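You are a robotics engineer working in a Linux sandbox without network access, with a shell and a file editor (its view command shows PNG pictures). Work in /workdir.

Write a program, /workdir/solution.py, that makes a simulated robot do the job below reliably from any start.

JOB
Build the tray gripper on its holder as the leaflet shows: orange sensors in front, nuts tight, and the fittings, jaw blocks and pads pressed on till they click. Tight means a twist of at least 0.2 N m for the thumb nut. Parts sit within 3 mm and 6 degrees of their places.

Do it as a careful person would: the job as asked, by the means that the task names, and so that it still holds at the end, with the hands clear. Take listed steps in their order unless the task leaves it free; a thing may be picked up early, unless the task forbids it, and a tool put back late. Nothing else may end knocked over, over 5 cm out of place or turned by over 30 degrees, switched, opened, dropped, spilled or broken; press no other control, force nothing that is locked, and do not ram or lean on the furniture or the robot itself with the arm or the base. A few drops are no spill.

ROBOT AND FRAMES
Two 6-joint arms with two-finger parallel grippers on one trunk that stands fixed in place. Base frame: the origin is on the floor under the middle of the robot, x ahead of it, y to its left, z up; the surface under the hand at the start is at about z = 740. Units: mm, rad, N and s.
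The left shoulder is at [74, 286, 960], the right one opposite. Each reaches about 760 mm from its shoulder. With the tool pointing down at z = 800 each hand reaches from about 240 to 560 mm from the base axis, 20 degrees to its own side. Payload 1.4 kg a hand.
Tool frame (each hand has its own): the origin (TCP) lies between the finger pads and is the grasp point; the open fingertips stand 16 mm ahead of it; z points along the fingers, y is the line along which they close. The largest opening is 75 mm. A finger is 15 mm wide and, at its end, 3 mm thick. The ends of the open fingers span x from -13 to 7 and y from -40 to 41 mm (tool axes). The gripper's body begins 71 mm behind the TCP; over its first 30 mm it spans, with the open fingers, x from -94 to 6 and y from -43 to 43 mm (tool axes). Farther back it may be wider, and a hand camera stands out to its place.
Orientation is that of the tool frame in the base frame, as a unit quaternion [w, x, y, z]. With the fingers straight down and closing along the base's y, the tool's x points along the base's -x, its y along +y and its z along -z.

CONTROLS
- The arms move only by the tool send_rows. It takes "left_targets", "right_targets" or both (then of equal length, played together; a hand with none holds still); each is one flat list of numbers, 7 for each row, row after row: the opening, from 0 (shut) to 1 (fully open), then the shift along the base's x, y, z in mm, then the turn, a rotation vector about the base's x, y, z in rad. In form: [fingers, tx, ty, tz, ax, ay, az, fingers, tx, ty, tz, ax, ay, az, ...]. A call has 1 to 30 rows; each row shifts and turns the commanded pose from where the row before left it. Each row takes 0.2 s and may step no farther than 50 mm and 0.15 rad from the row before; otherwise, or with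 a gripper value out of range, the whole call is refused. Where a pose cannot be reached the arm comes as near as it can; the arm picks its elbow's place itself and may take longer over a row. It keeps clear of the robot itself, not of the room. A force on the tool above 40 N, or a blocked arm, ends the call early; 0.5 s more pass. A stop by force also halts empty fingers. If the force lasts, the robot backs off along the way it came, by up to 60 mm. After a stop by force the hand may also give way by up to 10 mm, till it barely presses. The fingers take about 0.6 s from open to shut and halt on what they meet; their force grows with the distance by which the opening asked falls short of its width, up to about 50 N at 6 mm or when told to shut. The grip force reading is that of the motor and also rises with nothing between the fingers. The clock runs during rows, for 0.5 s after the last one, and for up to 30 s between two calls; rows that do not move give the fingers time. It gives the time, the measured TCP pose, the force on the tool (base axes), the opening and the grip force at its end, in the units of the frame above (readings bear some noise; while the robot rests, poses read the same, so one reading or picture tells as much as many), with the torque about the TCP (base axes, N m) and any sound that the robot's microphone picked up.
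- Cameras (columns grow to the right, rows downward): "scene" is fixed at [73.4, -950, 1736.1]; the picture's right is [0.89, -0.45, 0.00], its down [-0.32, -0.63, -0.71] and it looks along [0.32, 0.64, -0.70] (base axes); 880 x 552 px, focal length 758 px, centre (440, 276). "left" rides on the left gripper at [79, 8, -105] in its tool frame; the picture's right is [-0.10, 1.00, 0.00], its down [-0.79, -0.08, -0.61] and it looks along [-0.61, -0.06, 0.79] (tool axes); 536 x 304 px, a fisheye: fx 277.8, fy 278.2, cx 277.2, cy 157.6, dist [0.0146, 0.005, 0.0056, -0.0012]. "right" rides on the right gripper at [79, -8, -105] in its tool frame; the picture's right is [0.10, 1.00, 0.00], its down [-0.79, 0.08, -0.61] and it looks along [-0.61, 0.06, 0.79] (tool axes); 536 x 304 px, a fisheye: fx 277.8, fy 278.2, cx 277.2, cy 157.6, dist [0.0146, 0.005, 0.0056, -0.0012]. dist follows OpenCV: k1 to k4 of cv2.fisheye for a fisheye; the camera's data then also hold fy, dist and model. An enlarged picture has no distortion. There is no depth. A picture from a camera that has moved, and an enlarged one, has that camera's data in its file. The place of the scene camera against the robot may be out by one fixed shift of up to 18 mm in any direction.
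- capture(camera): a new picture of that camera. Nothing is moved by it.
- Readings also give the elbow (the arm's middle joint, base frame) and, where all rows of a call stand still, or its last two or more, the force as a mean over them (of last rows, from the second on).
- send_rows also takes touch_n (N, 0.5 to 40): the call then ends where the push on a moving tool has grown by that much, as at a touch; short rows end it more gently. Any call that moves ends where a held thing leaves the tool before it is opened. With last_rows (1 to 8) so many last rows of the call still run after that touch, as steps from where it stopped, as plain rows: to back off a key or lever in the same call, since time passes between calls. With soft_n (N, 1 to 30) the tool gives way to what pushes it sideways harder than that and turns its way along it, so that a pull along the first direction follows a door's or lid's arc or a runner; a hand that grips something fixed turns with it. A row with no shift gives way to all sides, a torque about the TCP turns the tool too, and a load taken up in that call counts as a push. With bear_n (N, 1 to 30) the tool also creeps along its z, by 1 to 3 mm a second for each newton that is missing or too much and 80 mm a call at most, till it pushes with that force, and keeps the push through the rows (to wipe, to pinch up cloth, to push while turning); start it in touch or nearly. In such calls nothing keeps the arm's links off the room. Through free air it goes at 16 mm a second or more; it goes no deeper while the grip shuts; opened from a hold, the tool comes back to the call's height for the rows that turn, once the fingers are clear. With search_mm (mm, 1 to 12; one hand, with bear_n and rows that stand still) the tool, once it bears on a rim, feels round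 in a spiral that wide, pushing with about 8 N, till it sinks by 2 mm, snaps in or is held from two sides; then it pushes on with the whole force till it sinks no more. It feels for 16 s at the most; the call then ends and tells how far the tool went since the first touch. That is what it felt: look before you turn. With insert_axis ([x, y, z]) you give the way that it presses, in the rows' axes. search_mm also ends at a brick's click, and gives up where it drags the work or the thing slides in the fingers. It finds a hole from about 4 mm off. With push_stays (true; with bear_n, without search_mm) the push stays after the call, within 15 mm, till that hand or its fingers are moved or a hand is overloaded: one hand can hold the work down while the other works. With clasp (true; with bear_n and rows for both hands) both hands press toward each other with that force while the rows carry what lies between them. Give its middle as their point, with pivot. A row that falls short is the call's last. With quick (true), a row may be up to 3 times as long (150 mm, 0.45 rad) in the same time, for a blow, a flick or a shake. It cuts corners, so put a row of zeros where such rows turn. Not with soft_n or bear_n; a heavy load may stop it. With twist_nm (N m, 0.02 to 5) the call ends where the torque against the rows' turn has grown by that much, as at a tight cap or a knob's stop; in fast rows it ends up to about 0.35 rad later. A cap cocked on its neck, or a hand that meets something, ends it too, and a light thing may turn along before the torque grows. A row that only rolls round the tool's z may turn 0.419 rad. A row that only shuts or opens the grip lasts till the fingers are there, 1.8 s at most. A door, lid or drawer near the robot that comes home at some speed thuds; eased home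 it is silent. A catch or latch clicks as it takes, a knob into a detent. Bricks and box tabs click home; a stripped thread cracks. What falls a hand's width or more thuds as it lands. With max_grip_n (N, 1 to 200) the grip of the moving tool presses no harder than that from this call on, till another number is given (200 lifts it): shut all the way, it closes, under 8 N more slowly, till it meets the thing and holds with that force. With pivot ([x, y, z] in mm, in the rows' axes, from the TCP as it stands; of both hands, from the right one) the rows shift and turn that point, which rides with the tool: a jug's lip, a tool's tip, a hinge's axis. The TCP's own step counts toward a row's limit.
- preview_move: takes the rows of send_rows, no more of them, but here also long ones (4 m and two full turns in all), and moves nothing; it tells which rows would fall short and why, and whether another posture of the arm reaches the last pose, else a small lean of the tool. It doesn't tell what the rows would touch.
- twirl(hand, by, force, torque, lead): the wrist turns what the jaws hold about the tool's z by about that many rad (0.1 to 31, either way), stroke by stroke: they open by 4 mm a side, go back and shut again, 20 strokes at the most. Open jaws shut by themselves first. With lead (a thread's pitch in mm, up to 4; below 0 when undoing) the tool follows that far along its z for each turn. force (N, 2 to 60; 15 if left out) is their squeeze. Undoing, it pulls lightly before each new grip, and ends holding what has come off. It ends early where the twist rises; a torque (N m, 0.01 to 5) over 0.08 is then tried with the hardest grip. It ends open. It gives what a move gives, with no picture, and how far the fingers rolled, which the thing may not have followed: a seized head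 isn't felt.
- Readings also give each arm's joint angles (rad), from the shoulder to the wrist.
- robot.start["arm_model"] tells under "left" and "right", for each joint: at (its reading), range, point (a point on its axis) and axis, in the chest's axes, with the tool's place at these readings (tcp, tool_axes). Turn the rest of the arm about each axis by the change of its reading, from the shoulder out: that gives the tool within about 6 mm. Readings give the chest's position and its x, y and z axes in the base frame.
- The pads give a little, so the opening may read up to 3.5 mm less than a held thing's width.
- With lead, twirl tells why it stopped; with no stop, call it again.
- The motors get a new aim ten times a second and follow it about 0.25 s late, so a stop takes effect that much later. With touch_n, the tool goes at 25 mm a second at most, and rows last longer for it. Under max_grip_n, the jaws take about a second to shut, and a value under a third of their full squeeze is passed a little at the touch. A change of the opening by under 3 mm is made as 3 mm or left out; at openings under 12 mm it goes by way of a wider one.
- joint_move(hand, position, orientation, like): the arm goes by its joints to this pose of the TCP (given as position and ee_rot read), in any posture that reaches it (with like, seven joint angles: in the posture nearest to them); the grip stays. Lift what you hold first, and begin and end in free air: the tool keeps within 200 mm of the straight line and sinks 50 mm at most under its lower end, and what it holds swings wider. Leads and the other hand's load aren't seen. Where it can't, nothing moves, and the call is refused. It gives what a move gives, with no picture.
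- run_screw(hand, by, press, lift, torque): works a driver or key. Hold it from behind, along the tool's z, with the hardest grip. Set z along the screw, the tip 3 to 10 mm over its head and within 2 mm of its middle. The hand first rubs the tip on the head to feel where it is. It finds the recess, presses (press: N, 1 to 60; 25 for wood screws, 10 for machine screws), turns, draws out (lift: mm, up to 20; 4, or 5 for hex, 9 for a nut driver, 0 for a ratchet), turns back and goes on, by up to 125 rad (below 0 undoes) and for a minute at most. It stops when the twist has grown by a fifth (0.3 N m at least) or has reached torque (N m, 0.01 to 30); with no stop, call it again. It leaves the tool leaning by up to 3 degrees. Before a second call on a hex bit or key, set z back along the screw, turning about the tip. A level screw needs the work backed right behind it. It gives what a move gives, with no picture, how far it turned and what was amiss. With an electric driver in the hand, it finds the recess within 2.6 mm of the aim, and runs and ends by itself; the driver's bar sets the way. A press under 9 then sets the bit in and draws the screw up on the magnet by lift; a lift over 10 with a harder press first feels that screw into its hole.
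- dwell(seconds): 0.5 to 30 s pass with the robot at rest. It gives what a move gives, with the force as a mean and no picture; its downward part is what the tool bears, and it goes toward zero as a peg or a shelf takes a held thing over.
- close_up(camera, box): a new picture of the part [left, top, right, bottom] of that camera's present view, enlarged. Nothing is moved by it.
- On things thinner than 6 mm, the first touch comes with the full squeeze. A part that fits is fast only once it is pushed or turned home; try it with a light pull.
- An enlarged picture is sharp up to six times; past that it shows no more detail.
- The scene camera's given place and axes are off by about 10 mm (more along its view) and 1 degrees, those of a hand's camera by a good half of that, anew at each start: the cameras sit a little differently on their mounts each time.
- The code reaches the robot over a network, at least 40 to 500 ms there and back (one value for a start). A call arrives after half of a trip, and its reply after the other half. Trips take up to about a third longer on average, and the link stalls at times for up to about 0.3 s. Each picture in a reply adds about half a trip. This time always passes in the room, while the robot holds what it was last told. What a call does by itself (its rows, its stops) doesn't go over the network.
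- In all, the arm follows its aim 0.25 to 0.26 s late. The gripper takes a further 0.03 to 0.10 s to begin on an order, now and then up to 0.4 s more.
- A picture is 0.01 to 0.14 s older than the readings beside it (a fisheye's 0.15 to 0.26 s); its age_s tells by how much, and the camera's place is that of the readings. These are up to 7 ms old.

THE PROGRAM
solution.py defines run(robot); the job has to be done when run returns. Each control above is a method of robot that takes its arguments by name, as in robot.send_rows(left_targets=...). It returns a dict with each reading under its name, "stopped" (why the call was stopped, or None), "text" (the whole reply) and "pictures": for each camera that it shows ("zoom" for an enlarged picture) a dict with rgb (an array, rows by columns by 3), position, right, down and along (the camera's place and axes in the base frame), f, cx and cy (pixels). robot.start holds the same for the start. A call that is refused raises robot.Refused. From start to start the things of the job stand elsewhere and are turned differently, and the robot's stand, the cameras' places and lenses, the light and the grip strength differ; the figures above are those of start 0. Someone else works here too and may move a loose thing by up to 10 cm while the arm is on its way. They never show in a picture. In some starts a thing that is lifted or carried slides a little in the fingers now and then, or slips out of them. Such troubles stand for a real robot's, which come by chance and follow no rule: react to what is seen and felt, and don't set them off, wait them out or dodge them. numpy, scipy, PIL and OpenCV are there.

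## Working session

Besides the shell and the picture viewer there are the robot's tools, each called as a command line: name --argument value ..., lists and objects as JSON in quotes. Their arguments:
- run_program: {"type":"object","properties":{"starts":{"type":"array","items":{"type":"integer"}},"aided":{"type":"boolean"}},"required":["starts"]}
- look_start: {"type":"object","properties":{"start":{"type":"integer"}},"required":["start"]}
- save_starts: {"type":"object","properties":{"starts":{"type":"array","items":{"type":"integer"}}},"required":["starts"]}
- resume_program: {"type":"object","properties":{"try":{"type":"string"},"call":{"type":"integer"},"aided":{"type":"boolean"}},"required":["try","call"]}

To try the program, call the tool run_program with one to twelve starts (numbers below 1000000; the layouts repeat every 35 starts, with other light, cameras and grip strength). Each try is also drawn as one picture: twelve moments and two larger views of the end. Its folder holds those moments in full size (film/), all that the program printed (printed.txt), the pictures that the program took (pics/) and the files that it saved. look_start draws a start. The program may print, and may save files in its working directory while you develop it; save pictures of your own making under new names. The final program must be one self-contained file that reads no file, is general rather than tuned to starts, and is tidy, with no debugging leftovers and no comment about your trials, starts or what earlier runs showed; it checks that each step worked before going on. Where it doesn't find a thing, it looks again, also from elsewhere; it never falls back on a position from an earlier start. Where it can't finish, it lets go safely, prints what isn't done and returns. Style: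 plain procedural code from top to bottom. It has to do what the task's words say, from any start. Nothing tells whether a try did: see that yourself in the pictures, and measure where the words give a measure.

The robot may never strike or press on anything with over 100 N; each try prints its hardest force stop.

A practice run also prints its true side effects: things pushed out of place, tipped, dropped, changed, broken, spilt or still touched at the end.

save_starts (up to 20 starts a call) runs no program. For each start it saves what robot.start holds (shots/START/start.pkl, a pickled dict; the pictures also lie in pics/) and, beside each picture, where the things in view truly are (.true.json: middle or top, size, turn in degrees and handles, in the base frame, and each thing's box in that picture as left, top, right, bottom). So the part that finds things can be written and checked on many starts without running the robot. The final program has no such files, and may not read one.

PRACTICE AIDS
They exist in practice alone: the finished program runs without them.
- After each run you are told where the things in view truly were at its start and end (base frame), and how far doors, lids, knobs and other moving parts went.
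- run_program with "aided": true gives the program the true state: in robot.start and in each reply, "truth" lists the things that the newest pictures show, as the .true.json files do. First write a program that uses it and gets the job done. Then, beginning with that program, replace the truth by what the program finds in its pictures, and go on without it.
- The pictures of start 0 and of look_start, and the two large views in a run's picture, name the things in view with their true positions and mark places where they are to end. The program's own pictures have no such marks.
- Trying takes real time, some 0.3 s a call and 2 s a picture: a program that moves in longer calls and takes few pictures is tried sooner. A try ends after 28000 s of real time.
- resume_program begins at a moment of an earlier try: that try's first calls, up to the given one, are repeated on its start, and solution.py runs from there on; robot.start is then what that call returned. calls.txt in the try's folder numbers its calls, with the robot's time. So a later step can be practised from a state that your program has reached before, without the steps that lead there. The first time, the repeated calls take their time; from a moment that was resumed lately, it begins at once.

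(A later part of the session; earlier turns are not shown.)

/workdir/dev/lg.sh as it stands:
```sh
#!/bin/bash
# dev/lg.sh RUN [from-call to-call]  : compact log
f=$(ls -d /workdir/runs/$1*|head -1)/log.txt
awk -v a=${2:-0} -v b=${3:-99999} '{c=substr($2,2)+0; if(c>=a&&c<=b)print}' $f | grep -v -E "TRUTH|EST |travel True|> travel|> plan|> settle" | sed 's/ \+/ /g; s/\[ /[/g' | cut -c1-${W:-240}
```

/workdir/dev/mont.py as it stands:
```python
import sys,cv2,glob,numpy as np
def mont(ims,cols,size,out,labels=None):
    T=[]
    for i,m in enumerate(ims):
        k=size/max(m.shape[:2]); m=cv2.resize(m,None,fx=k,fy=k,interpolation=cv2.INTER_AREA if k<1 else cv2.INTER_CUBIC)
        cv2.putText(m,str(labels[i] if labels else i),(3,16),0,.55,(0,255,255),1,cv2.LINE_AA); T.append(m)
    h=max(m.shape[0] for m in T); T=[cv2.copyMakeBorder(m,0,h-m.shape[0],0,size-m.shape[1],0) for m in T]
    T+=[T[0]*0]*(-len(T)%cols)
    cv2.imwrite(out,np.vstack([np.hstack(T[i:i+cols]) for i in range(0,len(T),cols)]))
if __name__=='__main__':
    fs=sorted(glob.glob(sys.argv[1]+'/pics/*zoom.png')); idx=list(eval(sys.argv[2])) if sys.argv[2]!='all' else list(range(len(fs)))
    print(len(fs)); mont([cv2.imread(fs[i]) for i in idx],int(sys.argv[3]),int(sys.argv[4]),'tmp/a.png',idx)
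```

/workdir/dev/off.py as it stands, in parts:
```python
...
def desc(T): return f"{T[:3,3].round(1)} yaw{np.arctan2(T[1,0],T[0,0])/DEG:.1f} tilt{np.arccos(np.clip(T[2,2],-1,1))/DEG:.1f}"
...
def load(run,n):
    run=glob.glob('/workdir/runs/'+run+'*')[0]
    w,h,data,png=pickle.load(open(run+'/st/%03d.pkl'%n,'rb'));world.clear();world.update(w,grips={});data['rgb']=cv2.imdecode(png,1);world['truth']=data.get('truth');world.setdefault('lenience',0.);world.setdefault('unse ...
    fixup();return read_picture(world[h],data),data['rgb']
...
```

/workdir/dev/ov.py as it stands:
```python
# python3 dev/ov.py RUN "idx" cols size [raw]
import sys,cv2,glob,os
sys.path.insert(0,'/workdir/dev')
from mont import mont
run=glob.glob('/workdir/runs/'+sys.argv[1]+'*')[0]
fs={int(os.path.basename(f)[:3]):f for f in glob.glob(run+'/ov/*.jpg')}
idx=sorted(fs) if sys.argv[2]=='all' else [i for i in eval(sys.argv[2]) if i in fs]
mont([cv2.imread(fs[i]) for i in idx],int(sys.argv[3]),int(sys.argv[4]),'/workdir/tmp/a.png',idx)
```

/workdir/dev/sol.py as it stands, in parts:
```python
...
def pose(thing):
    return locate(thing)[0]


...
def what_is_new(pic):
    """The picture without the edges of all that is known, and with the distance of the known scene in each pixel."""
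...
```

```bash
cd /workdir; W=210 dev/lg.sh 024_start14 530 600 | grep -v -E "fit (holder|head|adapter|nut|fitting|buffer|rack|stand|block|dowel|pin|pad)|> lean_in|> push_in|> check_load" | cut -d' ' -f2- | head -150
```

```text
c530 PIC 153 r zoom f975
c530 fit jaw n75 e0.89 c0.75 s3.5 r2 [0.2 -0.3 -0.4] 0.2deg
c530 fit sensor n86 e0.56 c1.00 s1.7 r6 [-0.7 -0. 0.6] 0.5deg
c530 fit sensor wide n86 e0.86 c1.00 s2.5 r27 [-2.6 -0.1 2.1] 1.6deg
c530 < look_at_seat True [-0.7 0. 1.3] yaw-0.0 tilt1.8
c530 < find_on_seat True [-0.7 0. 1.3] yaw-0.0 tilt1.8
c530 < install True 
c530 > make_fast sensor sensor
c530 < make_fast True 
c530 < fit_part True 
c530 SNAP call 529
c530 > fit_part plate
c530 > next_leg plate arr
c530 < next_leg tuple [596. -285. 799.] cost2.7 right w4.0 sl0 sk0,0 t27s1>t27s0 final
c530 > take plate leg
c531 send_ r n15 o14 [112. -319.1 -34.7] -> t901.0 [570.4, -285.0, 885.0] F [-1.1, 0.3, 0.9] T [-0.01, -0.02, -0.01] gap 13.7 0.1 {'stops so far': '1, the hardest at 48 N'}
c531 TEXT stops so far: 1, the hardest at 48 N
c532 PIC 154 r zoom f731
c532 fit plate n157 e0.75 c1.00 s3.8 r2 [0.6 0.1 -0.1] 0.5deg
c532 fit plate n141 e0.61 c1.00 s3.0 r2 [0.1 -0.4 -0.2] 0.4deg
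c532 fit plate wide n74 e0.58 c1.00 s10.7 r11 [0.3 -2.3 0.2] 3.7deg
c533 send_ r n6 o14 [20.6 -0.2 -36.2] -> t903.4 [590.9, -284.3, 849.2] F [-1.6, -0.2, -0.2] T [0.0, 0.03, -0.01] gap 13.7 0.0 {'stops so far': '1, the hardest at 48 N'}
c533 TEXT stops so far: 1, the hardest at 48 N
c534 PIC 155 r zoom f578
c534 fit plate n156 e0.84 c1.00 s11.2 r3 [-0.9 0.3 1.7] 0.5deg
c534 fit plate n142 e0.61 c1.00 s1.4 r2 [0.1 -0.3 -0.1] 0.2deg
c534 fit plate wide n151 e0.72 c1.00 s3.0 r10 [-0.2 -0.3 -1.9] 0.3deg
c535 send_ r n2 o14 [1. -1. -4.1] -> t904.9 [592.2, -285.2, 845.9] F [-1.9, 0.8, 0.1] T [0.0, 0.04, 0.01] gap 13.7 0.2 {'stops so far': '1, the hardest at 48 N'}
c535 TEXT stops so far: 1, the hardest at 48 N
c536 send_ r n2 o14 [-0.2 -0.4 -0.4] -> t906.0 [592.7, -286.7, 844.7] F [-0.1, -0.1, -0.1] T [-0.05, 0.0, 0.01] gap 13.7 0.0 {'stops so far': '1, the hardest at 48 N'}
c536 TEXT stops so far: 1, the hardest at 48 N
c537 send_ r n1 o0 [0. 0. 0.] -> t907.0 [592.6, -286.9, 844.8] F [1.2, -0.5, 0.9] T [-0.02, 0.02, -0.03] gap 3.2 55.4 {'stops so far': '1, the hardest at 48 N'}
c537 TEXT stops so far: 1, the hardest at 48 N
c538 send_ r n4 o0 [0.1 0.9 31.9] -> t908.5 [591.7, -285.0, 873.9] F [1.5, 0.4, -0.9] T [0.02, -0.05, 0.03] gap 3.2 55.0 {'stops so far': '1, the hardest at 48 N'}
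c538 TEXT stops so far: 1, the hardest at 48 N
c539 PIC 156 r zoom f566
c539 fit plate n156 e0.79 c1.00 s5.5 r3 [-0.3 0.5 -0.5] 0.4deg
c539 fit plate n144 e0.69 c1.00 s3.0 r4 [1.2 0.3 -0.1] 0.9deg
c539 fit plate wide n143 e0.71 c1.00 s1.9 r20 [1.7 0.3 -0.2] 1.0deg
c539 fit plate wide n140 e0.63 c1.00 s4.0 r48 [0.8 0.1 4.4] 2.6deg
c539 < check_load True 
c539 < take True 
c539 > install right plate
c539 > bring right plate
c540 send_ r n18 o0 [-59.3 165.5 107. ] -> t913.3 [533.5, -118.9, 982.9] F [-1.4, -0.8, -1.0] T [0.0, -0.04, 0.01] gap 3.2 55.4 {'stops so far': '1, the hardest at 48 N'}
c540 TEXT stops so far: 1, the hardest at 48 N
c541 PIC 157 r zoom f560
c541 fit jaw n30 e0.73 c1.00 s7.5 r2 [1.1 0.3 0.7] 0.3deg
c541 fit plate n141 e0.73 c1.00 s2.1 r3 [0.9 0.1 -0.4] 0.3deg
c541 fit plate wide n145 e0.74 c1.00 s2.3 r22 [1.9 0.2 -1.2] 0.7deg
c541 fit plate wide n132 e0.70 c1.00 s5.2 r47 [6.4 0.7 3.6] 6.8deg
c541 < check_load True 
c542 PIC 158 l zoom f1269
c542 fit plate n55 e0.82 c1.00 s0.8 r1 [0.1 -0.1 -0.2] 0.2deg
c542 fit jaw n132 e0.86 c0.98 s0.8 r1 [0.2 -0.4 0. ] 0.1deg
c542 fit plate n172 e0.87 c1.00 s6.8 r2 [-0.4 -0.3 0.9] 1.3deg
c542 < check_load True 
c542 < bring [0. 0. 0.] yaw180.0 tilt0.0 
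c543 send_ r n3 o0 [-2.4 -2.7 -24.3] -> t915.8 [529.4, -122.9, 957.1] F [1.7, 0.5, -0.9] T [0.0, -0.02, -0.01] gap 3.2 55.3 {'stops so far': '1, the hardest at 48 N'}
c543 TEXT stops so far: 1, the hardest at 48 N
c544 PIC 159 r zoom f560
c544 fit jaw n33 e0.85 c0.82 s1.0 r1 [0. -0.1 0.2] 0.3deg
c544 fit sensor n30 e0.60 c1.00 s2.0 r2 [0.1 -0.2 0.5] 0.3deg
c544 fit plate n139 e0.71 c1.00 s0.8 r3 [0.3 0. -0.2] 0.3deg
c544 fit plate wide n138 e0.75 c1.00 s1.4 r21 [2.6 0.2 -1.1] 1.2deg
c544 fit plate wide n139 e0.75 c1.00 s1.2 r47 [2.7 0.2 -1.3] 1.0deg
c544 < check_load True 
c544 > find_mouth right plate [0. 0. 0.] yaw180.0 tilt0.0
c545 send_ r n2 o0 [0. -0. 2.4] -> t917.6 [531.0, -122.0, 961.5] F [1.4, 0.9, 0.6] T [0.03, -0.02, -0.02] gap 3.2 55.6 {'stops so far': '1, the hardest at 48 N'}
c545 TEXT stops so far: 1, the hardest at 48 N
c546 PIC 160 r zoom f560
c546 fit jaw n32 e0.97 c1.00 s1.3 r2 [0.4 -0.2 -0.3] 0.4deg
c546 fit plate n144 e0.66 c1.00 s1.5 r3 [0.7 0. -0.3] 0.7deg
c546 fit plate wide n143 e0.69 c1.00 s1.3 r22 [2.3 0.2 -1. ] 1.0deg
c546 fit plate wide n144 e0.72 c1.00 s1.2 r47 [2.6 0.2 -1.3] 0.9deg
c546 < check_load True 
c547 send_ r n2 o0 [-1.2 -0.4 -2.7] -> t919.3 [529.7, -123.0, 958.1] F [1.1, 0.2, 0.1] T [0.01, -0.04, -0.01] gap 3.2 54.8 {'stops so far': '1, the hardest at 48 N'}
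c547 TEXT stops so far: 1, the hardest at 48 N
c548 send_ r n2 o0 [-0.3 0.2 -0.1] -> t920.4 [529.5, -122.8, 957.7] F [0.2, 0.1, -0.5] T [0.0, -0.02, 0.0] gap 3.2 55.2 {'stops so far': '1, the hardest at 48 N'}
c548 TEXT stops so far: 1, the hardest at 48 N
c549 send_ r n14 o0 [-4.3 -1. -9.5] -> t923.9 [528.9, -122.9, 952.8] F [-1.0, -0.3, 1.5] T [0.0, -0.01, -0.01] gap 3.2 55.4 {'stops so far': '1, the hardest at 48 N'}
c549 TEXT stops so far: 1, the hardest at 48 N
c550 send_ r n2 o0 [3.7 0.9 4.6] -> t924.9 [529.1, -123.1, 953.7] F [-0.3, -0.1, -0.1] T [0.02, -0.04, 0.0] gap 3.2 55.0 {'stops so far': '1, the hardest at 48 N'}
c550 TEXT stops so far: 1, the hardest at 48 N
c550 < lean_in 17.19 [-0.7 -0.5 17.2] yaw179.8 tilt0.3
c551 send_ r n2 o0 [0. -0. 6.3] -> t926.0 [529.2, -122.9, 959.8] F [-0.5, 0.3, -1.4] T [-0.01, 0.01, 0.01] gap 3.2 55.0 {'stops so far': '1, the hardest at 48 N'}
c551 TEXT stops so far: 1, the hardest at 48 N
c552 PIC 161 r zoom f560
c552 fit jaw n33 e0.97 c0.91 s0.8 r1 [0. -0.1 0.2] 0.3deg
c552 fit plate n140 e0.71 c1.00 s0.6 r4 [0.1 0.1 -0.4] 0.5deg
c552 fit plate wide n139 e0.70 c1.00 s0.6 r22 [0.3 0.1 -0.4] 0.7deg
c552 fit plate wide n140 e0.71 c1.00 s0.3 r45 [-0.5 0. 1. ] 1.2deg
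c552 < check_load True 
c553 send_ r n2 o0 [0.3 0.7 -0.9] -> t927.7 [528.9, -121.7, 957.9] F [1.3, 1.0, 0.4] T [-0.01, 0.04, 0.0] gap 3.2 55.2 {'stops so far': '1, the hardest at 48 N'}
c553 TEXT stops so far: 1, the hardest at 48 N
c554 send_ r n2 o0 [0.4 -0.3 1.6] -> t928.8 [529.0, -122.3, 958.8] F [0.4, 0.3, -1.1] T [-0.02, 0.02, -0.02] gap 3.2 55.3 {'stops so far': '1, the hardest at 48 N'}
c554 TEXT stops so far: 1, the hardest at 48 N
c555 send_ r n14 o0 [-4.3 -1. -9.6] -> t932.3 [527.9, -122.6, 953.3] F [-1.9, 0.1, 2.5] T [0.05, 0.08, -0.02] gap 3.2 55.1 {'stops so far': '1, the hardest at 48 N'}
c555 TEXT stops so far: 1, the hardest at 48 N
c556 send_ r n2 o0 [3.2 0.7 4.1] -> t933.3 [527.4, -122.1, 954.5] F [-0.9, 0.0, -1.5] T [-0.02, 0.0, 0.06] gap 3.2 55.1 {'stops so far': '1, the hardest at 48 N'}
c556 TEXT stops so far: 1, the hardest at 48 N
c556 < lean_in 16.94 [-1.3 -0.8 16.9] yaw-179.7 tilt0.5
c557 send_ r n2 o0 [0. -0. 6.6] -> t934.4 [527.4, -122.6, 960.9] F [-1.1, 0.1, -0.9] T [-0.02, 0.01, -0.01] gap 3.2 54.2 {'stops so far': '1, the hardest at 48 N'}
c557 TEXT stops so far: 1, the hardest at 48 N
c558 PIC 162 r zoom f560
c558 fit jaw n31 e0.97 c0.82 s0.9 r1 [0.1 -0.2 -0. ] 0.3deg
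c558 fit sensor n28 e0.54 c1.00 s2.0 r2 [0.2 -0.2 0.4] 0.2deg
c558 fit plate n141 e0.71 c1.00 s0.6 r3 [0.3 0.1 -0.3] 0.4deg
c558 fit plate wide n138 e0.71 c1.00 s0.5 r21 [-0.6 -0. 0.8] 1.9deg
c558 fit plate wide n140 e0.71 c1.00 s0.3 r46 [-0.1 0. 0.3] 1.5deg
c558 < check_load True 
c559 send_ r n2 o0 [3.5 0.5 -1.5] -> t936.1 [531.3, -121.7, 960.2] F [-2.5, -0.8, -0.7] T [0.0, 0.0, -0.01] gap 3.2 54.8 {'stops so far': '1, the hardest at 48 N'}
c559 TEXT stops so far: 1, the hardest at 48 N
c560 send_ r n2 o0 [-0.1 -1.1 -0.7] -> t937.1 [531.3, -122.6, 960.5] F [-1.6, -0.1, -1.5] T [0.04, 0.0, 0.0] gap 3.2 54.7 {'stops so far': '1, the hardest at 48 N'}
c560 TEXT stops so far: 1, the hardest at 48 N
c561 send_ r n14 o0 [-4.3 -1. -9.6] -> t940.6 [530.5, -123.2, 952.9] F [-2.3, 0.5, 1.7] T [0.0, 0.07, -0.01] gap 3.2 55.0 {'stops so far': '1, the hardest at 48 N'}
c561 TEXT stops so far: 1, the hardest at 48 N
c562 send_ r n2 o0 [3.5 0.4 2. ] -> t941.7 [531.0, -123.4, 953.1] F [-2.0, -1.0, 0.6] T [0.01, 0.05, 0.02] gap 3.2 55.0 {'stops so far': '1, the hardest at 48 N'}
c562 TEXT stops so far: 1, the hardest at 48 N
c562 < lean_in 15.86 [0.5 -0.5 15.9] yaw179.7 tilt0.6
c562 < find_mouth True 
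c562 > slide_in right plate
c563 send_ r n10 o0 [-0. 0.1 -27.1] {'touch_n': 6} -> t942.9 [530.1, -123.3, 954.1] F [-2.1, -1.2, -0.8] T [0.01, -0.01, 0.0] gap 3.2 54.7 row 3: TOUCH {'stops so far': '1, the hardest at 48 N'}
c563 TEXT stops so far: 1, the hardest at 48 N
c563 < push_in 16.35 [-0.5 -0.7 16.3] yaw179.7 tilt0.7
c564 send_ r n13 o0 [-7.2 -1.9 -9.1] -> t946.1 [529.5, -122.5, 951.8] F [-1.5, -0.4, 6.0] T [-0.01, 0.18, -0.02] gap 3.2 55.0 {'stops so far': '1, the hardest at 48 N'}
c564 TEXT stops so far: 1, the hardest at 48 N
c565 send_ r n3 o0 [6.6 2.7 6.8] -> t947.4 [530.0, -123.2, 952.8] F [-1.5, -0.4, 5.1] T [-0.02, 0.24, -0.03] gap 3.2 55.0 {'stops so far': '1, the hardest at 48 N'}
c565 TEXT stops so far: 1, the hardest at 48 N
c565 < lean_in 14.93 [0. -0.2 14.9] yaw179.8 tilt0.3
c566 send_ r n9 o0 [-0. 0.1 -26.1] {'touch_n': 6} -> t948.7 [530.5, -122.8, 952.7] F [-2.8, 0.2, -2.1] T [0.0, 0.0, 0.03] gap 3.2 54.9 row 3: TOUCH {'stops so far': '1, the hardest at 48 N'}
c566 TEXT stops so far: 1, the hardest at 48 N
c566 < push_in 14.79 [0.9 0.4 14.8] yaw179.8 tilt0.2
c567 send_ r n2 o0 [0. 0. 0.] {'bear_n': 9, 'search_mm': 8, 'insert_axis': [-0.0, 0.0, -1.0]} -> t966.0 [535.2, -126.5, 950.6] F [0.6, 1.0, 8.9] T [0.04, 0.46, 0.01] gap 3.2 55.1 {'the right tool went si
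c567 TEXT the right tool went since the first touch: [4.0, -1.7, -1.5] | stops so far: 1, the hardest at 48 N
c568 send_ r n9 o0 [-0. 0.1 -24.4] {'touch_n': 6} -> t968.3 [546.7, -125.0, 942.3] F [-2.2, -0.8, -0.2] T [0.05, -0.12, 0.01] gap 3.2 55.4 row 8: TOUCH {'stops so far': '1, the hardest at 48 N'}
c568 TEXT stops so far: 1, the hardest at 48 N
c568 < push_in 3.95 [22.1 0.8 4. ] yaw179.5 tilt3.3
c569 send_ r n2 o0 [0. 0. 0.] {'bear_n': 9, 'search_mm': 8, 'insert_axis': [-0.0, 0.0, -1.0]} -> t985.6 [543.8, -128.7, 938.8] F [-2.5, 0.5, 9.0] T [0.01, 0.19, 0.06] gap 3.2 55.1 {'the right tool went s
c569 TEXT the right tool went since the first touch: [-3.5, -1.8, -2.0] | stops so far: 1, the hardest at 48 N
c570 send_ r n4 o0 [-0. 0. -11.7] {'touch_n': 6} -> t986.8 [543.8, -127.9, 940.0] F [-3.9, -1.0, 0.6] T [-0.02, -0.11, 0.0] gap 3.2 54.7 row 3: TOUCH {'stops so far': '1, the hardest at 48 N'}
c570 TEXT stops so far: 1, the hardest at 48 N
c570 < push_in 1.7 [19.3 -0.3 1.7] yaw179.4 tilt4.0
c570 < slide_in False 
c571 send_ r n6 o0 [0.1 -0.2 32.3] -> t988.6 [542.9, -128.3, 971.0] F [-1.1, 0.1, -0.7] T [0.01, -0.01, 0.03] gap 3.2 54.9 {'stops so far': '1, the hardest at 48 N'}
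c571 TEXT stops so far: 1, the hardest at 48 N
c571 > bring right plate
c572 send_ r n4 o0 [-13.3 5.6 12.5] -> t990.1 [529.7, -122.0, 983.6] F [-1.1, -1.1, -1.5] T [0.01, 0.0, 0.01] gap 3.2 55.2 {'stops so far': '1, the hardest at 48 N'}
c572 TEXT stops so far: 1, the hardest at 48 N
c573 PIC 163 r zoom f560
```

```bash
cd /workdir; python3 dev/ov.py 024_start14 "[155,156,157,158,159,160,161,162,163,164,165,166]" 4 400
```

```text
(no output)
```

View /workdir/tmp/a.png

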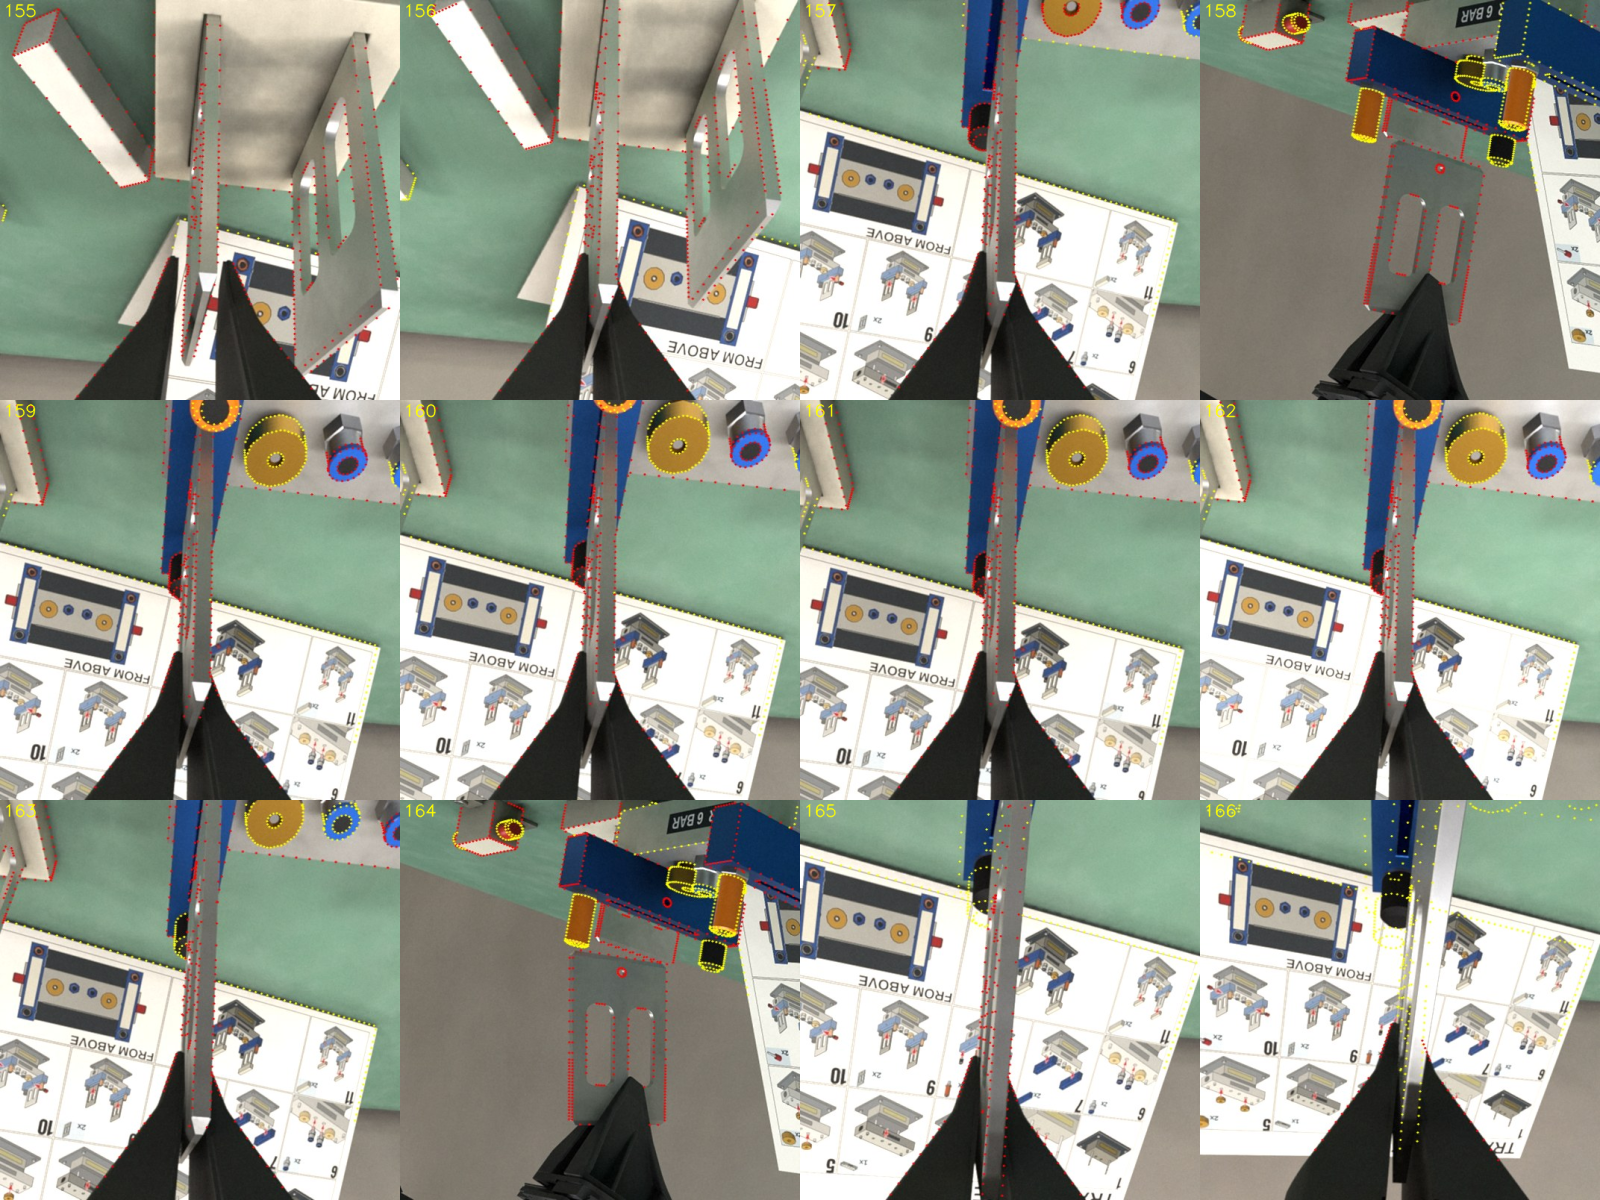

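```bash
cd /workdir; cat > dev/lg.sh <<'E'
#!/bin/bash
# dev/lg.sh RUN [from-call to-call]  : compact log
f=$(ls -d /workdir/runs/$1*|head -1)/log.txt
awk -v a=${2:-0} -v b=${3:-99999} '{c=substr($2,2)+0; if(c>=a&&c<=b)print}' $f | grep -v -E "TRUTH|EST |travel True|> travel|> plan|> settle|TEXT stops so far|> lean_in|> push_in|> check_load|check_load True" | sed "s/ \+/ /g; s/\[ /[/g; s/{'stops so far[^}]*}//; s/^ \?[0-9.]* //; s/send_ //; s/ T \[[^]]*\]//" | cut -c1-${W:-240}
E
W=170 dev/lg.sh 024_start14 573 600 | grep -v -E "fit (holder|head|adapter|nut|fitting|buffer|rack|stand|block|dowel|pin|pad)" | head -90
```

```text
c573 PIC 163 r zoom f560
c573 fit plate n25 e0.88 c1.00 s15.7 r1 [1.1 1. -0.2] 0.4deg
c573 fit jaw n28 e0.93 c0.78 s1.1 r1 [-0.1 0.3 0. ] 0.1deg
c573 fit plate n144 e0.58 c1.00 s12.4 r3 [-1.8 0.3 -0.6] 2.2deg
c573 fit plate wide n138 e0.74 c1.00 s5.7 r23 [-6.7 -0.1 3.6] 9.0deg
c573 fit plate wide n139 e0.75 c1.00 s1.3 r46 [-6.7 -0.1 3.8] 8.8deg
c574 PIC 164 l zoom f1254
c574 fit plate n69 e0.78 c1.00 s1.3 r0 [-0.1 -0.3 -0.2] 0.1deg
c574 fit jaw n130 e0.77 c0.98 s1.7 r1 [0. -0.4 -0.1] 0.1deg
c574 fit jaw n73 e0.78 c1.00 s1.0 r1 [-0.1 -0. 0.2] 0.1deg
c574 fit plate n170 e0.88 c1.00 s9.1 r3 [-2.5 -0.5 1.9] 0.8deg
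c574 < bring [0. 0. 0.] yaw180.0 tilt0.0 
c575 r n4 o0 [1.2 1. -20.1] -> t992.8 [540.1, -121.7, 974.2] F [1.0, -0.2, 9.3] gap 3.2 54.8 
c576 r n3 o0 [-8.8 0.4 -16. ] -> t994.1 [542.5, -120.5, 967.2] F [1.6, -1.2, 10.7] gap 3.4 55.3 
c577 PIC 165 r zoom f571
c577 fit jaw n19 e0.53 c0.75 s9.3 r5 [-1.7 1.7 -0.9] 0.4deg
c577 fit jaw wobble n19 e0.47 c1.00 s1.8 r21 [-3.7 1.5 -2.9] 0.8deg
c577 fit plate n110 e0.32 c1.00 s1.3 r3 [0.1 -0.1 0.1] 0.2deg
c577 fit plate wide n90 e0.34 c1.00 s1.6 r22 [-1.7 0. 1.3] 2.4deg
c577 fit plate wide n128 e0.63 c1.00 s12.6 r55 [-0.8 0.4 16.8] 2.5deg
c577 > find_mouth right plate [0. 0. 0.] yaw180.0 tilt0.0
c578 r n4 o0 [-12. -0.5 -27.7] -> t996.0 [548.0, -117.6, 950.3] F [7.4, -1.2, 10.4] gap 3.4 54.2 
c579 r n3 o0 [-17.5 -3.7 -10.3] -> t997.3 [547.6, -117.1, 946.2] F [9.7, -0.4, 12.5] gap 3.4 54.9 
c580 r n14 o0 [-7. -1.8 -12.9] -> t1000.8 [549.4, -116.0, 936.6] F [9.0, -1.2, 13.8] gap 3.4 54.7 
c581 r n2 o0 [8.8 2.9 3.3] -> t1001.8 [551.2, -115.4, 938.3] F [7.5, -0.9, 14.1] gap 3.4 55.2 
c581 < lean_in 20.18 [26.2 8.9 20.2] yaw179.5 tilt4.3
c582 r n2 o0 [0. -0. 3.3] -> t1002.9 [551.2, -115.6, 939.3] F [9.2, -0.3, 12.2] gap 3.4 54.9 
c583 PIC 166 r zoom f486
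c583 fit jaw n33 e0.52 c0.80 s20.7 r5 [-2.6 2.3 -1.7] 0.7deg
c583 fit jaw wobble n33 e0.45 c0.83 s6.2 r20 [-5.6 1.7 -5.7] 1.5deg
c583 fit plate n118 e0.38 c1.00 s1.0 r4 [0.6 0. -0.2] 0.4deg
c583 fit plate wide n113 e0.42 c1.00 s1.6 r19 [1.9 -0. 2.4] 0.4deg
c583 fit plate wide n111 e0.42 c1.00 s1.7 r50 [1.1 -0.3 9. ] 1.3deg
c583 < check_load False 
c584 r n3 o0 [-20.5 -6.2 0.4] -> t1004.7 [543.6, -115.9, 941.0] F [13.3, 0.3, 10.7] gap 3.4 54.8 
c585 r n3 o0 [-13. -5.5 -0.9] -> t1005.9 [529.6, -118.4, 935.6] F [7.7, 0.0, 15.0] gap 3.4 55.0 
c586 r n14 o0 [-6.3 -1.7 -11.4] -> t1009.4 [521.1, -119.6, 925.9] F [6.7, 0.8, 18.7] gap 3.4 55.0 {'heard': 'thud', 'stops so far': '1, the hardest at 48 N'}
c586 TEXT heard: thud | stops so far: 1, the hardest at 48 N
c587 r n2 o0 [-2.2 0.5 1.7] -> t1010.5 [520.4, -118.4, 926.3] F [9.1, -0.6, 16.3] gap 3.4 54.9 
c587 < lean_in 8.88 [-13.6 2.3 8.9] yaw-179.5 tilt2.6
c587 < find_mouth True 
c587 > slide_in right plate
c588 r n7 o0 [-0. 0.1 -20.1] {'touch_n': 6} -> t1011.9 [529.5, -117.4, 931.7] F [0.3, -1.1, 6.3] gap 3.4 54.3 row 4: TOUCH 
c588 < push_in 13.55 [-0.9 3.7 13.5] yaw180.0 tilt0.2
c589 r n13 o0 [-10.8 -2.9 -12.4] -> t1015.2 [529.4, -117.2, 929.6] F [1.5, -0.6, 9.4] gap 3.4 55.0 
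c590 r n3 o0 [10.7 3.1 10.3] -> t1016.5 [530.6, -116.8, 930.8] F [1.2, 0.4, 6.6] gap 3.4 55.5 
c590 < lean_in 13.23 [0.2 4.1 13.2] yaw-179.6 tilt0.4
c591 r n9 o0 [-0. 0.1 -24.4] {'touch_n': 6} -> t1018.9 [542.0, -115.9, 917.0] F [1.5, -1.7, 8.0] gap 3.4 55.5 
c592 r n2 o0 [11.4 0.8 10.6] -> t1020.0 [545.1, -116.2, 916.8] F [1.5, -0.2, -1.0] gap 3.2 55.2 
c592 < push_in -1.15 [15.7 5.4 -1.2] yaw-179.4 tilt1.0
c592 < slide_in False 
c593 r n6 o0 [0.2 -0.2 35.1] -> t1021.9 [532.5, -117.2, 942.6] F [0.6, -0.9, -1.0] gap 3.2 54.8 
c593 > bring right plate
c594 r n4 o0 [-1.6 -5.2 21.4] -> t1023.4 [529.9, -122.3, 963.7] F [1.7, 0.3, -0.8] gap 3.2 54.9 
c595 PIC 167 r zoom f485
c595 fit plate n40 e0.97 c1.00 s0.9 r4 [-1. -0.8 -0.4] 0.2deg
c595 fit jaw n28 e0.75 c1.00 s2.4 r2 [0.4 -0.5 0.1] 0.1deg
c595 fit plate n109 e0.31 c1.00 s4.4 r4 [0.6 0.2 -1.2] 0.7deg
c595 fit plate wide n64 e0.31 c1.00 s20.8 r19 [7.6 -0. -6.6] 8.8deg
c595 fit plate wide n62 e0.31 c1.00 s9.3 r49 [6.4 -0.1 -17.2] 4.0deg
c595 < check_load False 
c596 PIC 168 l zoom f1258
c596 fit plate n52 e0.85 c1.00 s2.0 r0 [-0.1 -0.4 -0.2] 0.1deg
c596 fit jaw n135 e0.77 c0.98 s2.0 r1 [-0. -0.4 -0.2] 0.1deg
c596 fit plate n161 e0.12 c1.00 s6.6 r4 [-3.1 -0.3 2.4] 0.4deg
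c596 fit plate wide n155 e0.07 c1.00 s12.2 r13 [-7. -0.4 0.6] 6.8deg
c596 fit plate wide n84 e0.25 c1.00 s21.1 r27 [-14.1 -0.1 37.4] 14.8deg
c596 < check_load False 
c597 r n3 o0 [1.2 -0.6 -0.1] -> t1025.8 [530.1, -123.2, 963.7] F [-0.1, 0.1, 0.0] gap 3.2 54.7 
c598 PIC 169 r zoom f485
c598 fit plate n43 e0.95 c1.00 s0.6 r1 [-0.2 -0.2 0. ] 0.0deg
c598 fit jaw n27 e0.67 c0.86 s1.3 r1 [0.1 -0.3 0.1] 0.1deg
c598 fit plate n88 e0.27 c1.00 s2.4 r5 [0.8 -0.1 -0.7] 0.5deg
c598 fit plate wide n62 e0.31 c1.00 s20.4 r19 [4.1 -0.3 -1.9] 1.5deg
c598 fit plate wide n60 e0.27 c1.00 s9.9 r49 [4.5 -0.3 -16.2] 1.1deg
c598 < check_load False 
c599 PIC 170 l zoom f1258
c599 fit plate n53 e0.85 c1.00 s1.8 r0 [-0.1 -0.3 -0.1] 0.1deg
c599 fit jaw n133 e0.77 c0.98 s2.2 r0 [-0. -0.4 -0.1] 0.1deg
c599 fit plate n154 e0.14 c1.00 s4.3 r4 [0.4 0. 1.7] 0.9deg
c599 fit plate wide n157 e0.11 c1.00 s11.5 r13 [-7.3 -0.2 0.9] 5.9deg
c599 fit plate wide n80 e0.26 c1.00 s20.2 r27 [-12.4 0.1 39. ] 10.7deg
c599 < check_load False 
c599 < bring None 
c599 < install False 
c599 > put_away right
c599 > set_down right [382.3 -151. 757.2] yaw-120.5 tilt32.5
c600 r n24 o0 [-130.2 10.8 -110.4] -> t1032.6 [401.9, -113.2, 854.8] F [0.2, -0.7, -0.7] gap 3.2 54.5 
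```

```bash
cd /workdir; W=150 dev/lg.sh 024_start14 745 775 | grep -v -E "fit (holder|head|adapter|nut|fitting|buffer|rack|stand|block|dowel|pin|sensor)" | head -80; python3 dev/ov.py 024_start14 "[213,214,215,216,217,218,219,220]" 4 400
```

```text
c745 PIC 213 r zoom f981
c745 fit pad n58 e0.81 c0.89 s1.3 r6 [-0.6 -0. -0.1] 0.4deg
c745 fit pad wide n58 e0.81 c0.89 s0.3 r34 [-0.8 -0.1 -0. ] 0.4deg
c745 fit pad wide n58 e0.81 c0.89 s0.3 r97 [-0.7 -0.1 -0.1] 0.5deg
c745 < take True 
c745 > install right pad
c745 > bring right pad
c746 r n30 o0 [-104.3 371.8 203.4] -> t1264.4 [561.9, -46.1, 1005.7] F [1.0, 0.0, -0.4] gap 14.8 54.8 
c747 r n6 o0 [-37. 75.8 -8.1] -> t1266.3 [524.9, 30.9, 996.6] F [-1.4, -0.2, -0.1] gap 14.8 54.7 
c748 PIC 214 r zoom f688
c748 fit plate n99 e0.72 c1.00 s5.5 r12 [1.6 1.1 1. ] 1.3deg
c748 fit plate wobble n38 e0.74 c1.00 s1.7 r30 [3.9 -2.7 0.1] 1.2deg
c748 fit pad n58 e0.72 c0.77 s1.8 r3 [-0.3 0. -0.1] 0.2deg
c748 fit pad wide n58 e0.78 c0.80 s4.3 r23 [1.6 0.4 -1. ] 1.0deg
c748 fit pad wide n58 e0.74 c0.85 s1.3 r68 [-0.9 0. 3.7] 5.9deg
c749 PIC 215 l zoom f1432
c749 fit plate n153 e0.93 c1.00 s1.5 r1 [-0.3 0.1 0.3] 0.2deg
c749 fit plate n125 e0.88 c1.00 s0.7 r1 [0.2 -0.1 0.1] 0.2deg
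c749 fit jaw n37 e0.95 c0.94 s0.2 r1 [0. -0.2 -0. ] 0.1deg
c749 fit pad n69 e0.80 c1.00 s1.9 r1 [0.1 -0.6 0. ] 0.7deg
c749 fit pad n71 e0.59 c1.00 s13.3 r2 [-1.9 -0.3 0.1] 0.4deg
c749 < bring [0. 0. 0.] yaw0.0 tilt0.0 
c750 r n3 o0 [3.1 0.9 -15.8] -> t1268.6 [527.4, 30.7, 980.6] F [2.3, 2.2, -0.1] gap 14.8 55.1 
c751 PIC 216 r zoom f688
c751 fit plate n44 e0.59 c1.00 s3.2 r9 [-0.1 -1.8 -0.3] 0.1deg
c751 fit plate wobble n65 e0.88 c1.00 s4.4 r27 [-6.2 -2.8 -4.7] 1.6deg
c751 fit jaw n19 e0.89 c1.00 s3.0 r7 [-1. -0.1 -2.5] 0.4deg
c751 fit pad n58 e0.74 c0.80 s1.8 r3 [0.2 0. -0.1] 0.7deg
c751 fit pad wide n58 e0.67 c0.80 s2.2 r24 [1.9 0.2 -0.6] 1.0deg
c751 fit pad wide n60 e0.63 c1.00 s3.0 r70 [0.1 -0. -7.5] 9.7deg
c751 > find_mouth right pad [0. 0. 0.] yaw0.0 tilt0.0
c752 r n2 o0 [-3.5 -0.1 -6.4] -> t1270.2 [525.4, 31.0, 974.3] F [2.0, 1.4, -0.2] gap 14.8 55.2 
c753 r n2 o0 [-1.6 -1.1 -1.3] -> t1271.2 [523.8, 29.6, 972.6] F [1.7, 1.0, 0.5] gap 14.8 54.9 
c754 r n14 o0 [-4.8 -1.8 -11.5] -> t1274.7 [524.9, 30.7, 967.1] F [-0.3, -0.2, -0.4] gap 14.8 55.5 
c755 r n2 o0 [5.9 2.9 6. ] -> t1275.8 [527.8, 33.3, 969.0] F [-0.9, -1.3, -1.0] gap 14.8 54.8 
c755 < lean_in 7.09 [3.1 3.6 7.1] yaw0.3 tilt0.2
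c756 r n2 o0 [0.3 0.1 6.6] -> t1276.9 [526.0, 31.8, 973.2] F [1.7, -0.2, 0.2] gap 14.8 54.9 
c757 PIC 217 r zoom f688
c757 fit plate n92 e0.39 c1.00 s6.5 r11 [-0.5 1.9 0.2] 0.5deg
c757 fit plate wobble n49 e0.84 c1.00 s12.1 r29 [-10.9 1.6 -4.1] 2.2deg
c757 fit jaw n15 e0.33 c0.83 s5.8 r10 [1.1 2.1 1.4] 0.5deg
c757 fit pad n58 e0.90 c0.78 s6.9 r3 [0.6 0.1 0.3] 0.6deg
c758 r n2 o0 [-8.4 -1.1 -2.5] -> t1278.4 [515.3, 27.4, 968.2] F [3.1, 1.6, 1.0] gap 14.8 55.0 
c759 r n2 o0 [5.5 2.7 5.5] -> t1279.5 [522.3, 32.5, 976.8] F [1.6, 1.5, 0.2] gap 14.8 54.6 
c760 r n14 o0 [-5.2 -1.8 -11.9] -> t1282.9 [524.2, 33.0, 974.2] F [-1.2, 0.9, 5.2] gap 14.8 55.1 
c761 r n2 o0 [7.1 2.3 9.3] -> t1284.0 [526.0, 34.1, 976.6] F [-1.2, -0.9, -0.8] gap 14.8 54.6 
c761 < lean_in 13.96 [4.7 5.3 14. ] yaw0.1 tilt2.2
c762 r n2 o0 [-1.6 -4.5 -2.1] -> t1285.1 [526.3, 30.5, 976.3] F [-1.4, -1.0, 0.5] gap 14.8 55.3 
c763 r n2 o0 [-1.2 -1.1 -1.9] -> t1286.2 [525.4, 29.6, 975.6] F [-1.4, -1.9, 0.6] gap 14.8 54.7 
c764 r n14 o0 [-5.1 -1.7 -11.8] -> t1289.6 [525.4, 30.5, 973.3] F [-1.9, 0.3, 12.2] gap 14.8 55.0 
c765 r n2 o0 [5.1 2.6 9.5] -> t1290.7 [526.1, 30.7, 975.3] F [0.8, 1.3, 7.2] gap 14.8 55.0 
c765 < lean_in 12.76 [4.1 0.5 12.8] yaw-0.0 tilt0.7
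c766 r n2 o0 [-5. 0.5 -0.8] -> t1291.8 [524.4, 31.4, 975.5] F [1.4, -0.2, 4.6] gap 14.8 54.7 
c767 r n2 o0 [-3.2 -0.2 -0.2] -> t1292.9 [522.4, 31.9, 975.3] F [0.2, -1.0, 1.3] gap 14.8 55.4 
c768 r n14 o0 [-5. -1.7 -11.7] -> t1296.3 [522.8, 32.8, 972.9] F [-2.0, -1.1, 7.8] gap 14.8 54.5 
c769 r n2 o0 [5.4 2.6 9.3] -> t1297.4 [522.6, 32.0, 974.3] F [-1.0, -1.6, 3.6] gap 14.8 55.2 
c769 < lean_in 10.65 [-0. 2. 10.7] yaw-0.2 tilt0.7
c770 r n2 o0 [0. -0. 2.9] -> t1298.5 [520.9, 30.9, 975.0] F [-1.3, -2.3, 1.6] gap 14.8 55.1 
c771 PIC 218 r zoom f696
c771 fit plate n49 e0.82 c1.00 s1.7 r12 [1. -1. 0.8] 0.2deg
c771 fit plate wobble n64 e0.84 c1.00 s10.9 r30 [-10.2 -2.6 -4. ] 1.9deg
c771 fit jaw n14 e0.86 c0.80 s10.3 r8 [0.7 1.4 5.1] 0.6deg
c771 fit pad n58 e0.84 c0.78 s1.9 r3 [0.3 0.1 0. ] 0.3deg
c771 fit pad wide n58 e0.90 c0.84 s2.4 r24 [0.6 0.2 2.2] 4.5deg
c771 fit pad wide n59 e0.58 c1.00 s2.8 r71 [0.3 0.2 -7.7] 9.6deg
c772 r n2 o0 [-5.6 -3.8 -4.6] -> t1300.0 [520.3, 30.0, 974.4] F [-0.7, -1.2, 2.9] gap 14.8 55.1 
c773 r n2 o0 [-4. -3.7 -2.9] -> t1301.1 [520.3, 28.2, 974.1] F [2.3, 2.2, 6.7] gap 14.8 54.7 
c774 r n14 o0 [-5.5 -1.9 -11.9] -> t1304.6 [518.7, 29.3, 971.2] F [-2.0, -0.8, 12.8] gap 14.8 54.8 
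c775 r n2 o0 [3.9 3. 9. ] -> t1305.6 [518.8, 30.3, 972.8] F [-2.2, -2.2, 7.4] gap 14.8 55.4 
c775 < lean_in 13.32 [1.5 2.7 13.3] yaw0.1 tilt1.3
```

View /workdir/tmp/a.png

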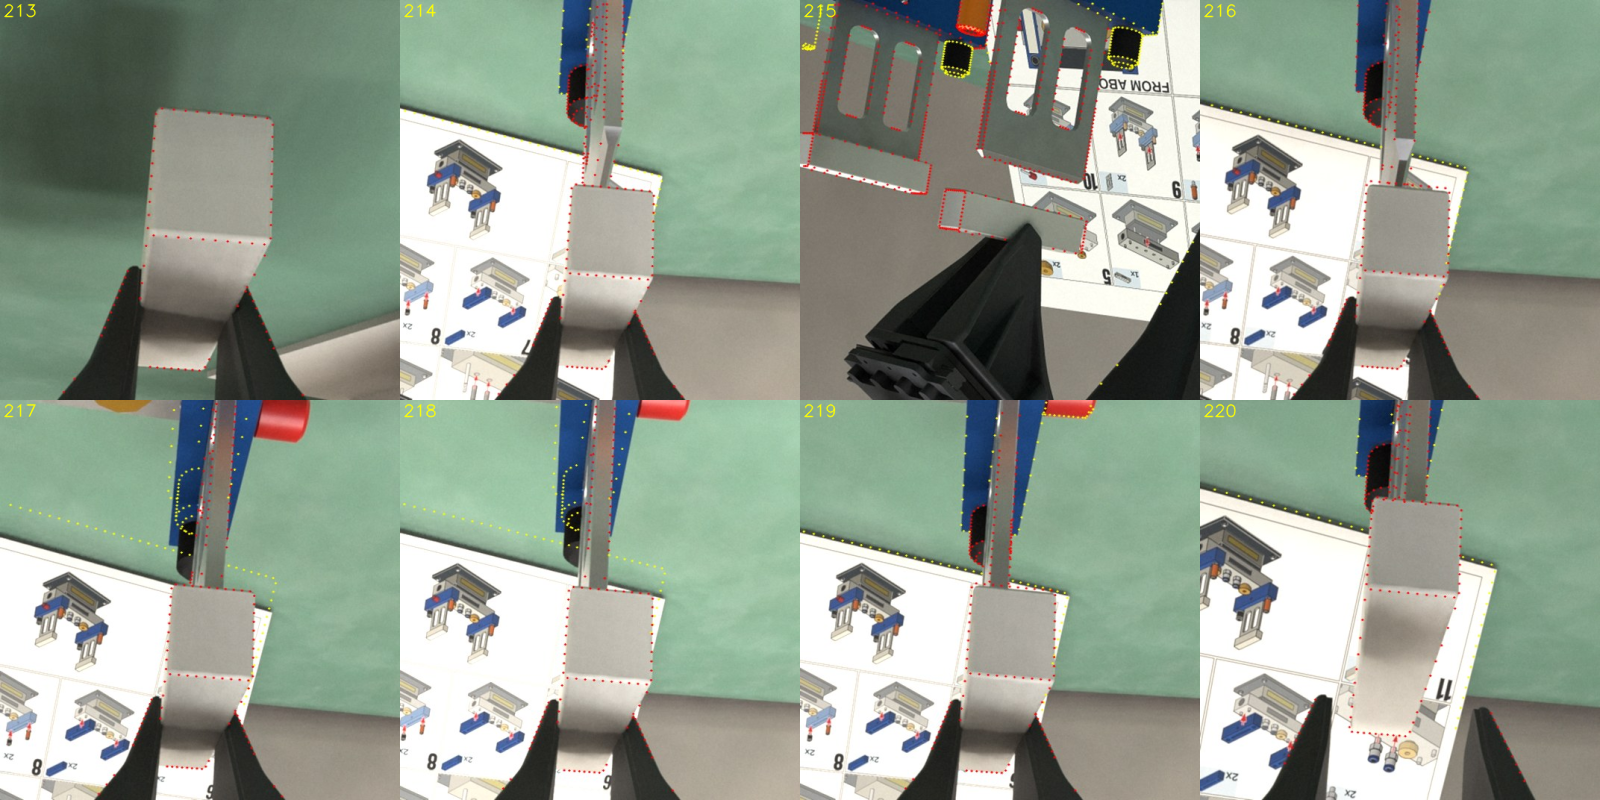

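```bash
cd /workdir; W=170 dev/lg.sh 024_start19 836 845 | head -40; python3 dev/ov.py 024_start19 "[236,237,238]" 3 536; cd dev; cat > t9.py <<'E'
from off import *
pic,rgb=load('024_start19',238);arm=pic['arm']
print(desc(pose(arm)),desc(pose(arm['camera'])))
new=what_is_new(pic);print(np.isnan(new['depth'][0]).sum(),new['depth'][0].min())
E
OMP_NUM_THREADS=1 python3 t9.py
```

```text
c836 PIC 236 l zoom f933
c836 fit plate n72 e0.86 c1.00 s16.5 r12 [-0.6 2.1 0.7] 0.9deg
c836 fit plate wobble n71 e0.85 c1.00 s3.5 r38 [-0.6 2.2 0.7] 1.1deg
c836 fit jaw n49 e0.69 c0.86 s1.8 r4 [0.1 0.3 -0.2] 0.3deg
c836 fit nut n43 e0.84 c1.00 s2.1 r3 [-0.4 0. 0.1] 0.2deg
c836 fit pin n29 e0.86 c1.00 s2.0 r6 [-0.2 0.4 -0.9] 1.6deg
c836 < look_at_seat True [-0.1 0. 0. ] yaw75.0 tilt0.9
c836 < find_on_seat True [-0.1 0. 0. ] yaw0.0 tilt0.9
c836 < install True 
c836 > make_fast pin pin
c836 < make_fast True 
c836 < fit_part True 
c836 SNAP call 835
c836 > fit_part pad
c836 > next_leg pad arr
c836 < next_leg tuple [639. -220. 749.] cost6.9 right w16.0 sl0 sk0,0 t45s0>t45s1 final
c836 > take pad leg
c837 l n19 o24 [-248.9 136.1 124. ] -> t1347.2 [271.2, 382.4, 1011.4] F [-0.2, 0.1, -0.6] gap 24.4 0.0 {'hardest press of base, trunk or arm so far': '47 N', 'stops so fa
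c837 TEXT hardest press of base, trunk or arm so far: 47 N | stops so far: 4, the hardest at 43 N
c838 r n14 o26 [302.2 201.1 -212.7] -> t1350.6 [599.3, -200.6, 803.5] F [0.0, -0.9, 0.4] gap 24.4 0.0 {'hardest press of base, trunk or arm so far': '47 N', 'stops so far
c838 TEXT hardest press of base, trunk or arm so far: 47 N | stops so far: 4, the hardest at 43 N
c839 PIC 237 r zoom f986
c839 fit pad n52 e0.81 c1.00 s3.2 r8 [0.5 -1.3 0.6] 0.3deg
c839 fit pad wide n51 e0.88 c1.00 s0.3 r34 [0.9 -1.2 0.5] 0.3deg
c840 r n6 o26 [29.9 -8.4 -29. ] -> t1352.7 [631.7, -211.3, 775.2] F [-1.6, 0.0, 0.6] gap 24.4 0.0 {'hardest press of base, trunk or arm so far': '47 N', 'stops so far': '
c840 TEXT hardest press of base, trunk or arm so far: 47 N | stops so far: 4, the hardest at 43 N
c841 PIC 238 r zoom f1000
c841 > forget pad
c841 < forget None 
c841 > find_fallen pic pad list
c841 Traceback (most recent call last):
c841 missing ['pad']
[ 628.3 -218.8  764.7] yaw167.0 tilt134.6 [ 500.5 -192.7  776. ] yaw81.0 tilt96.9
0 22.220575
```

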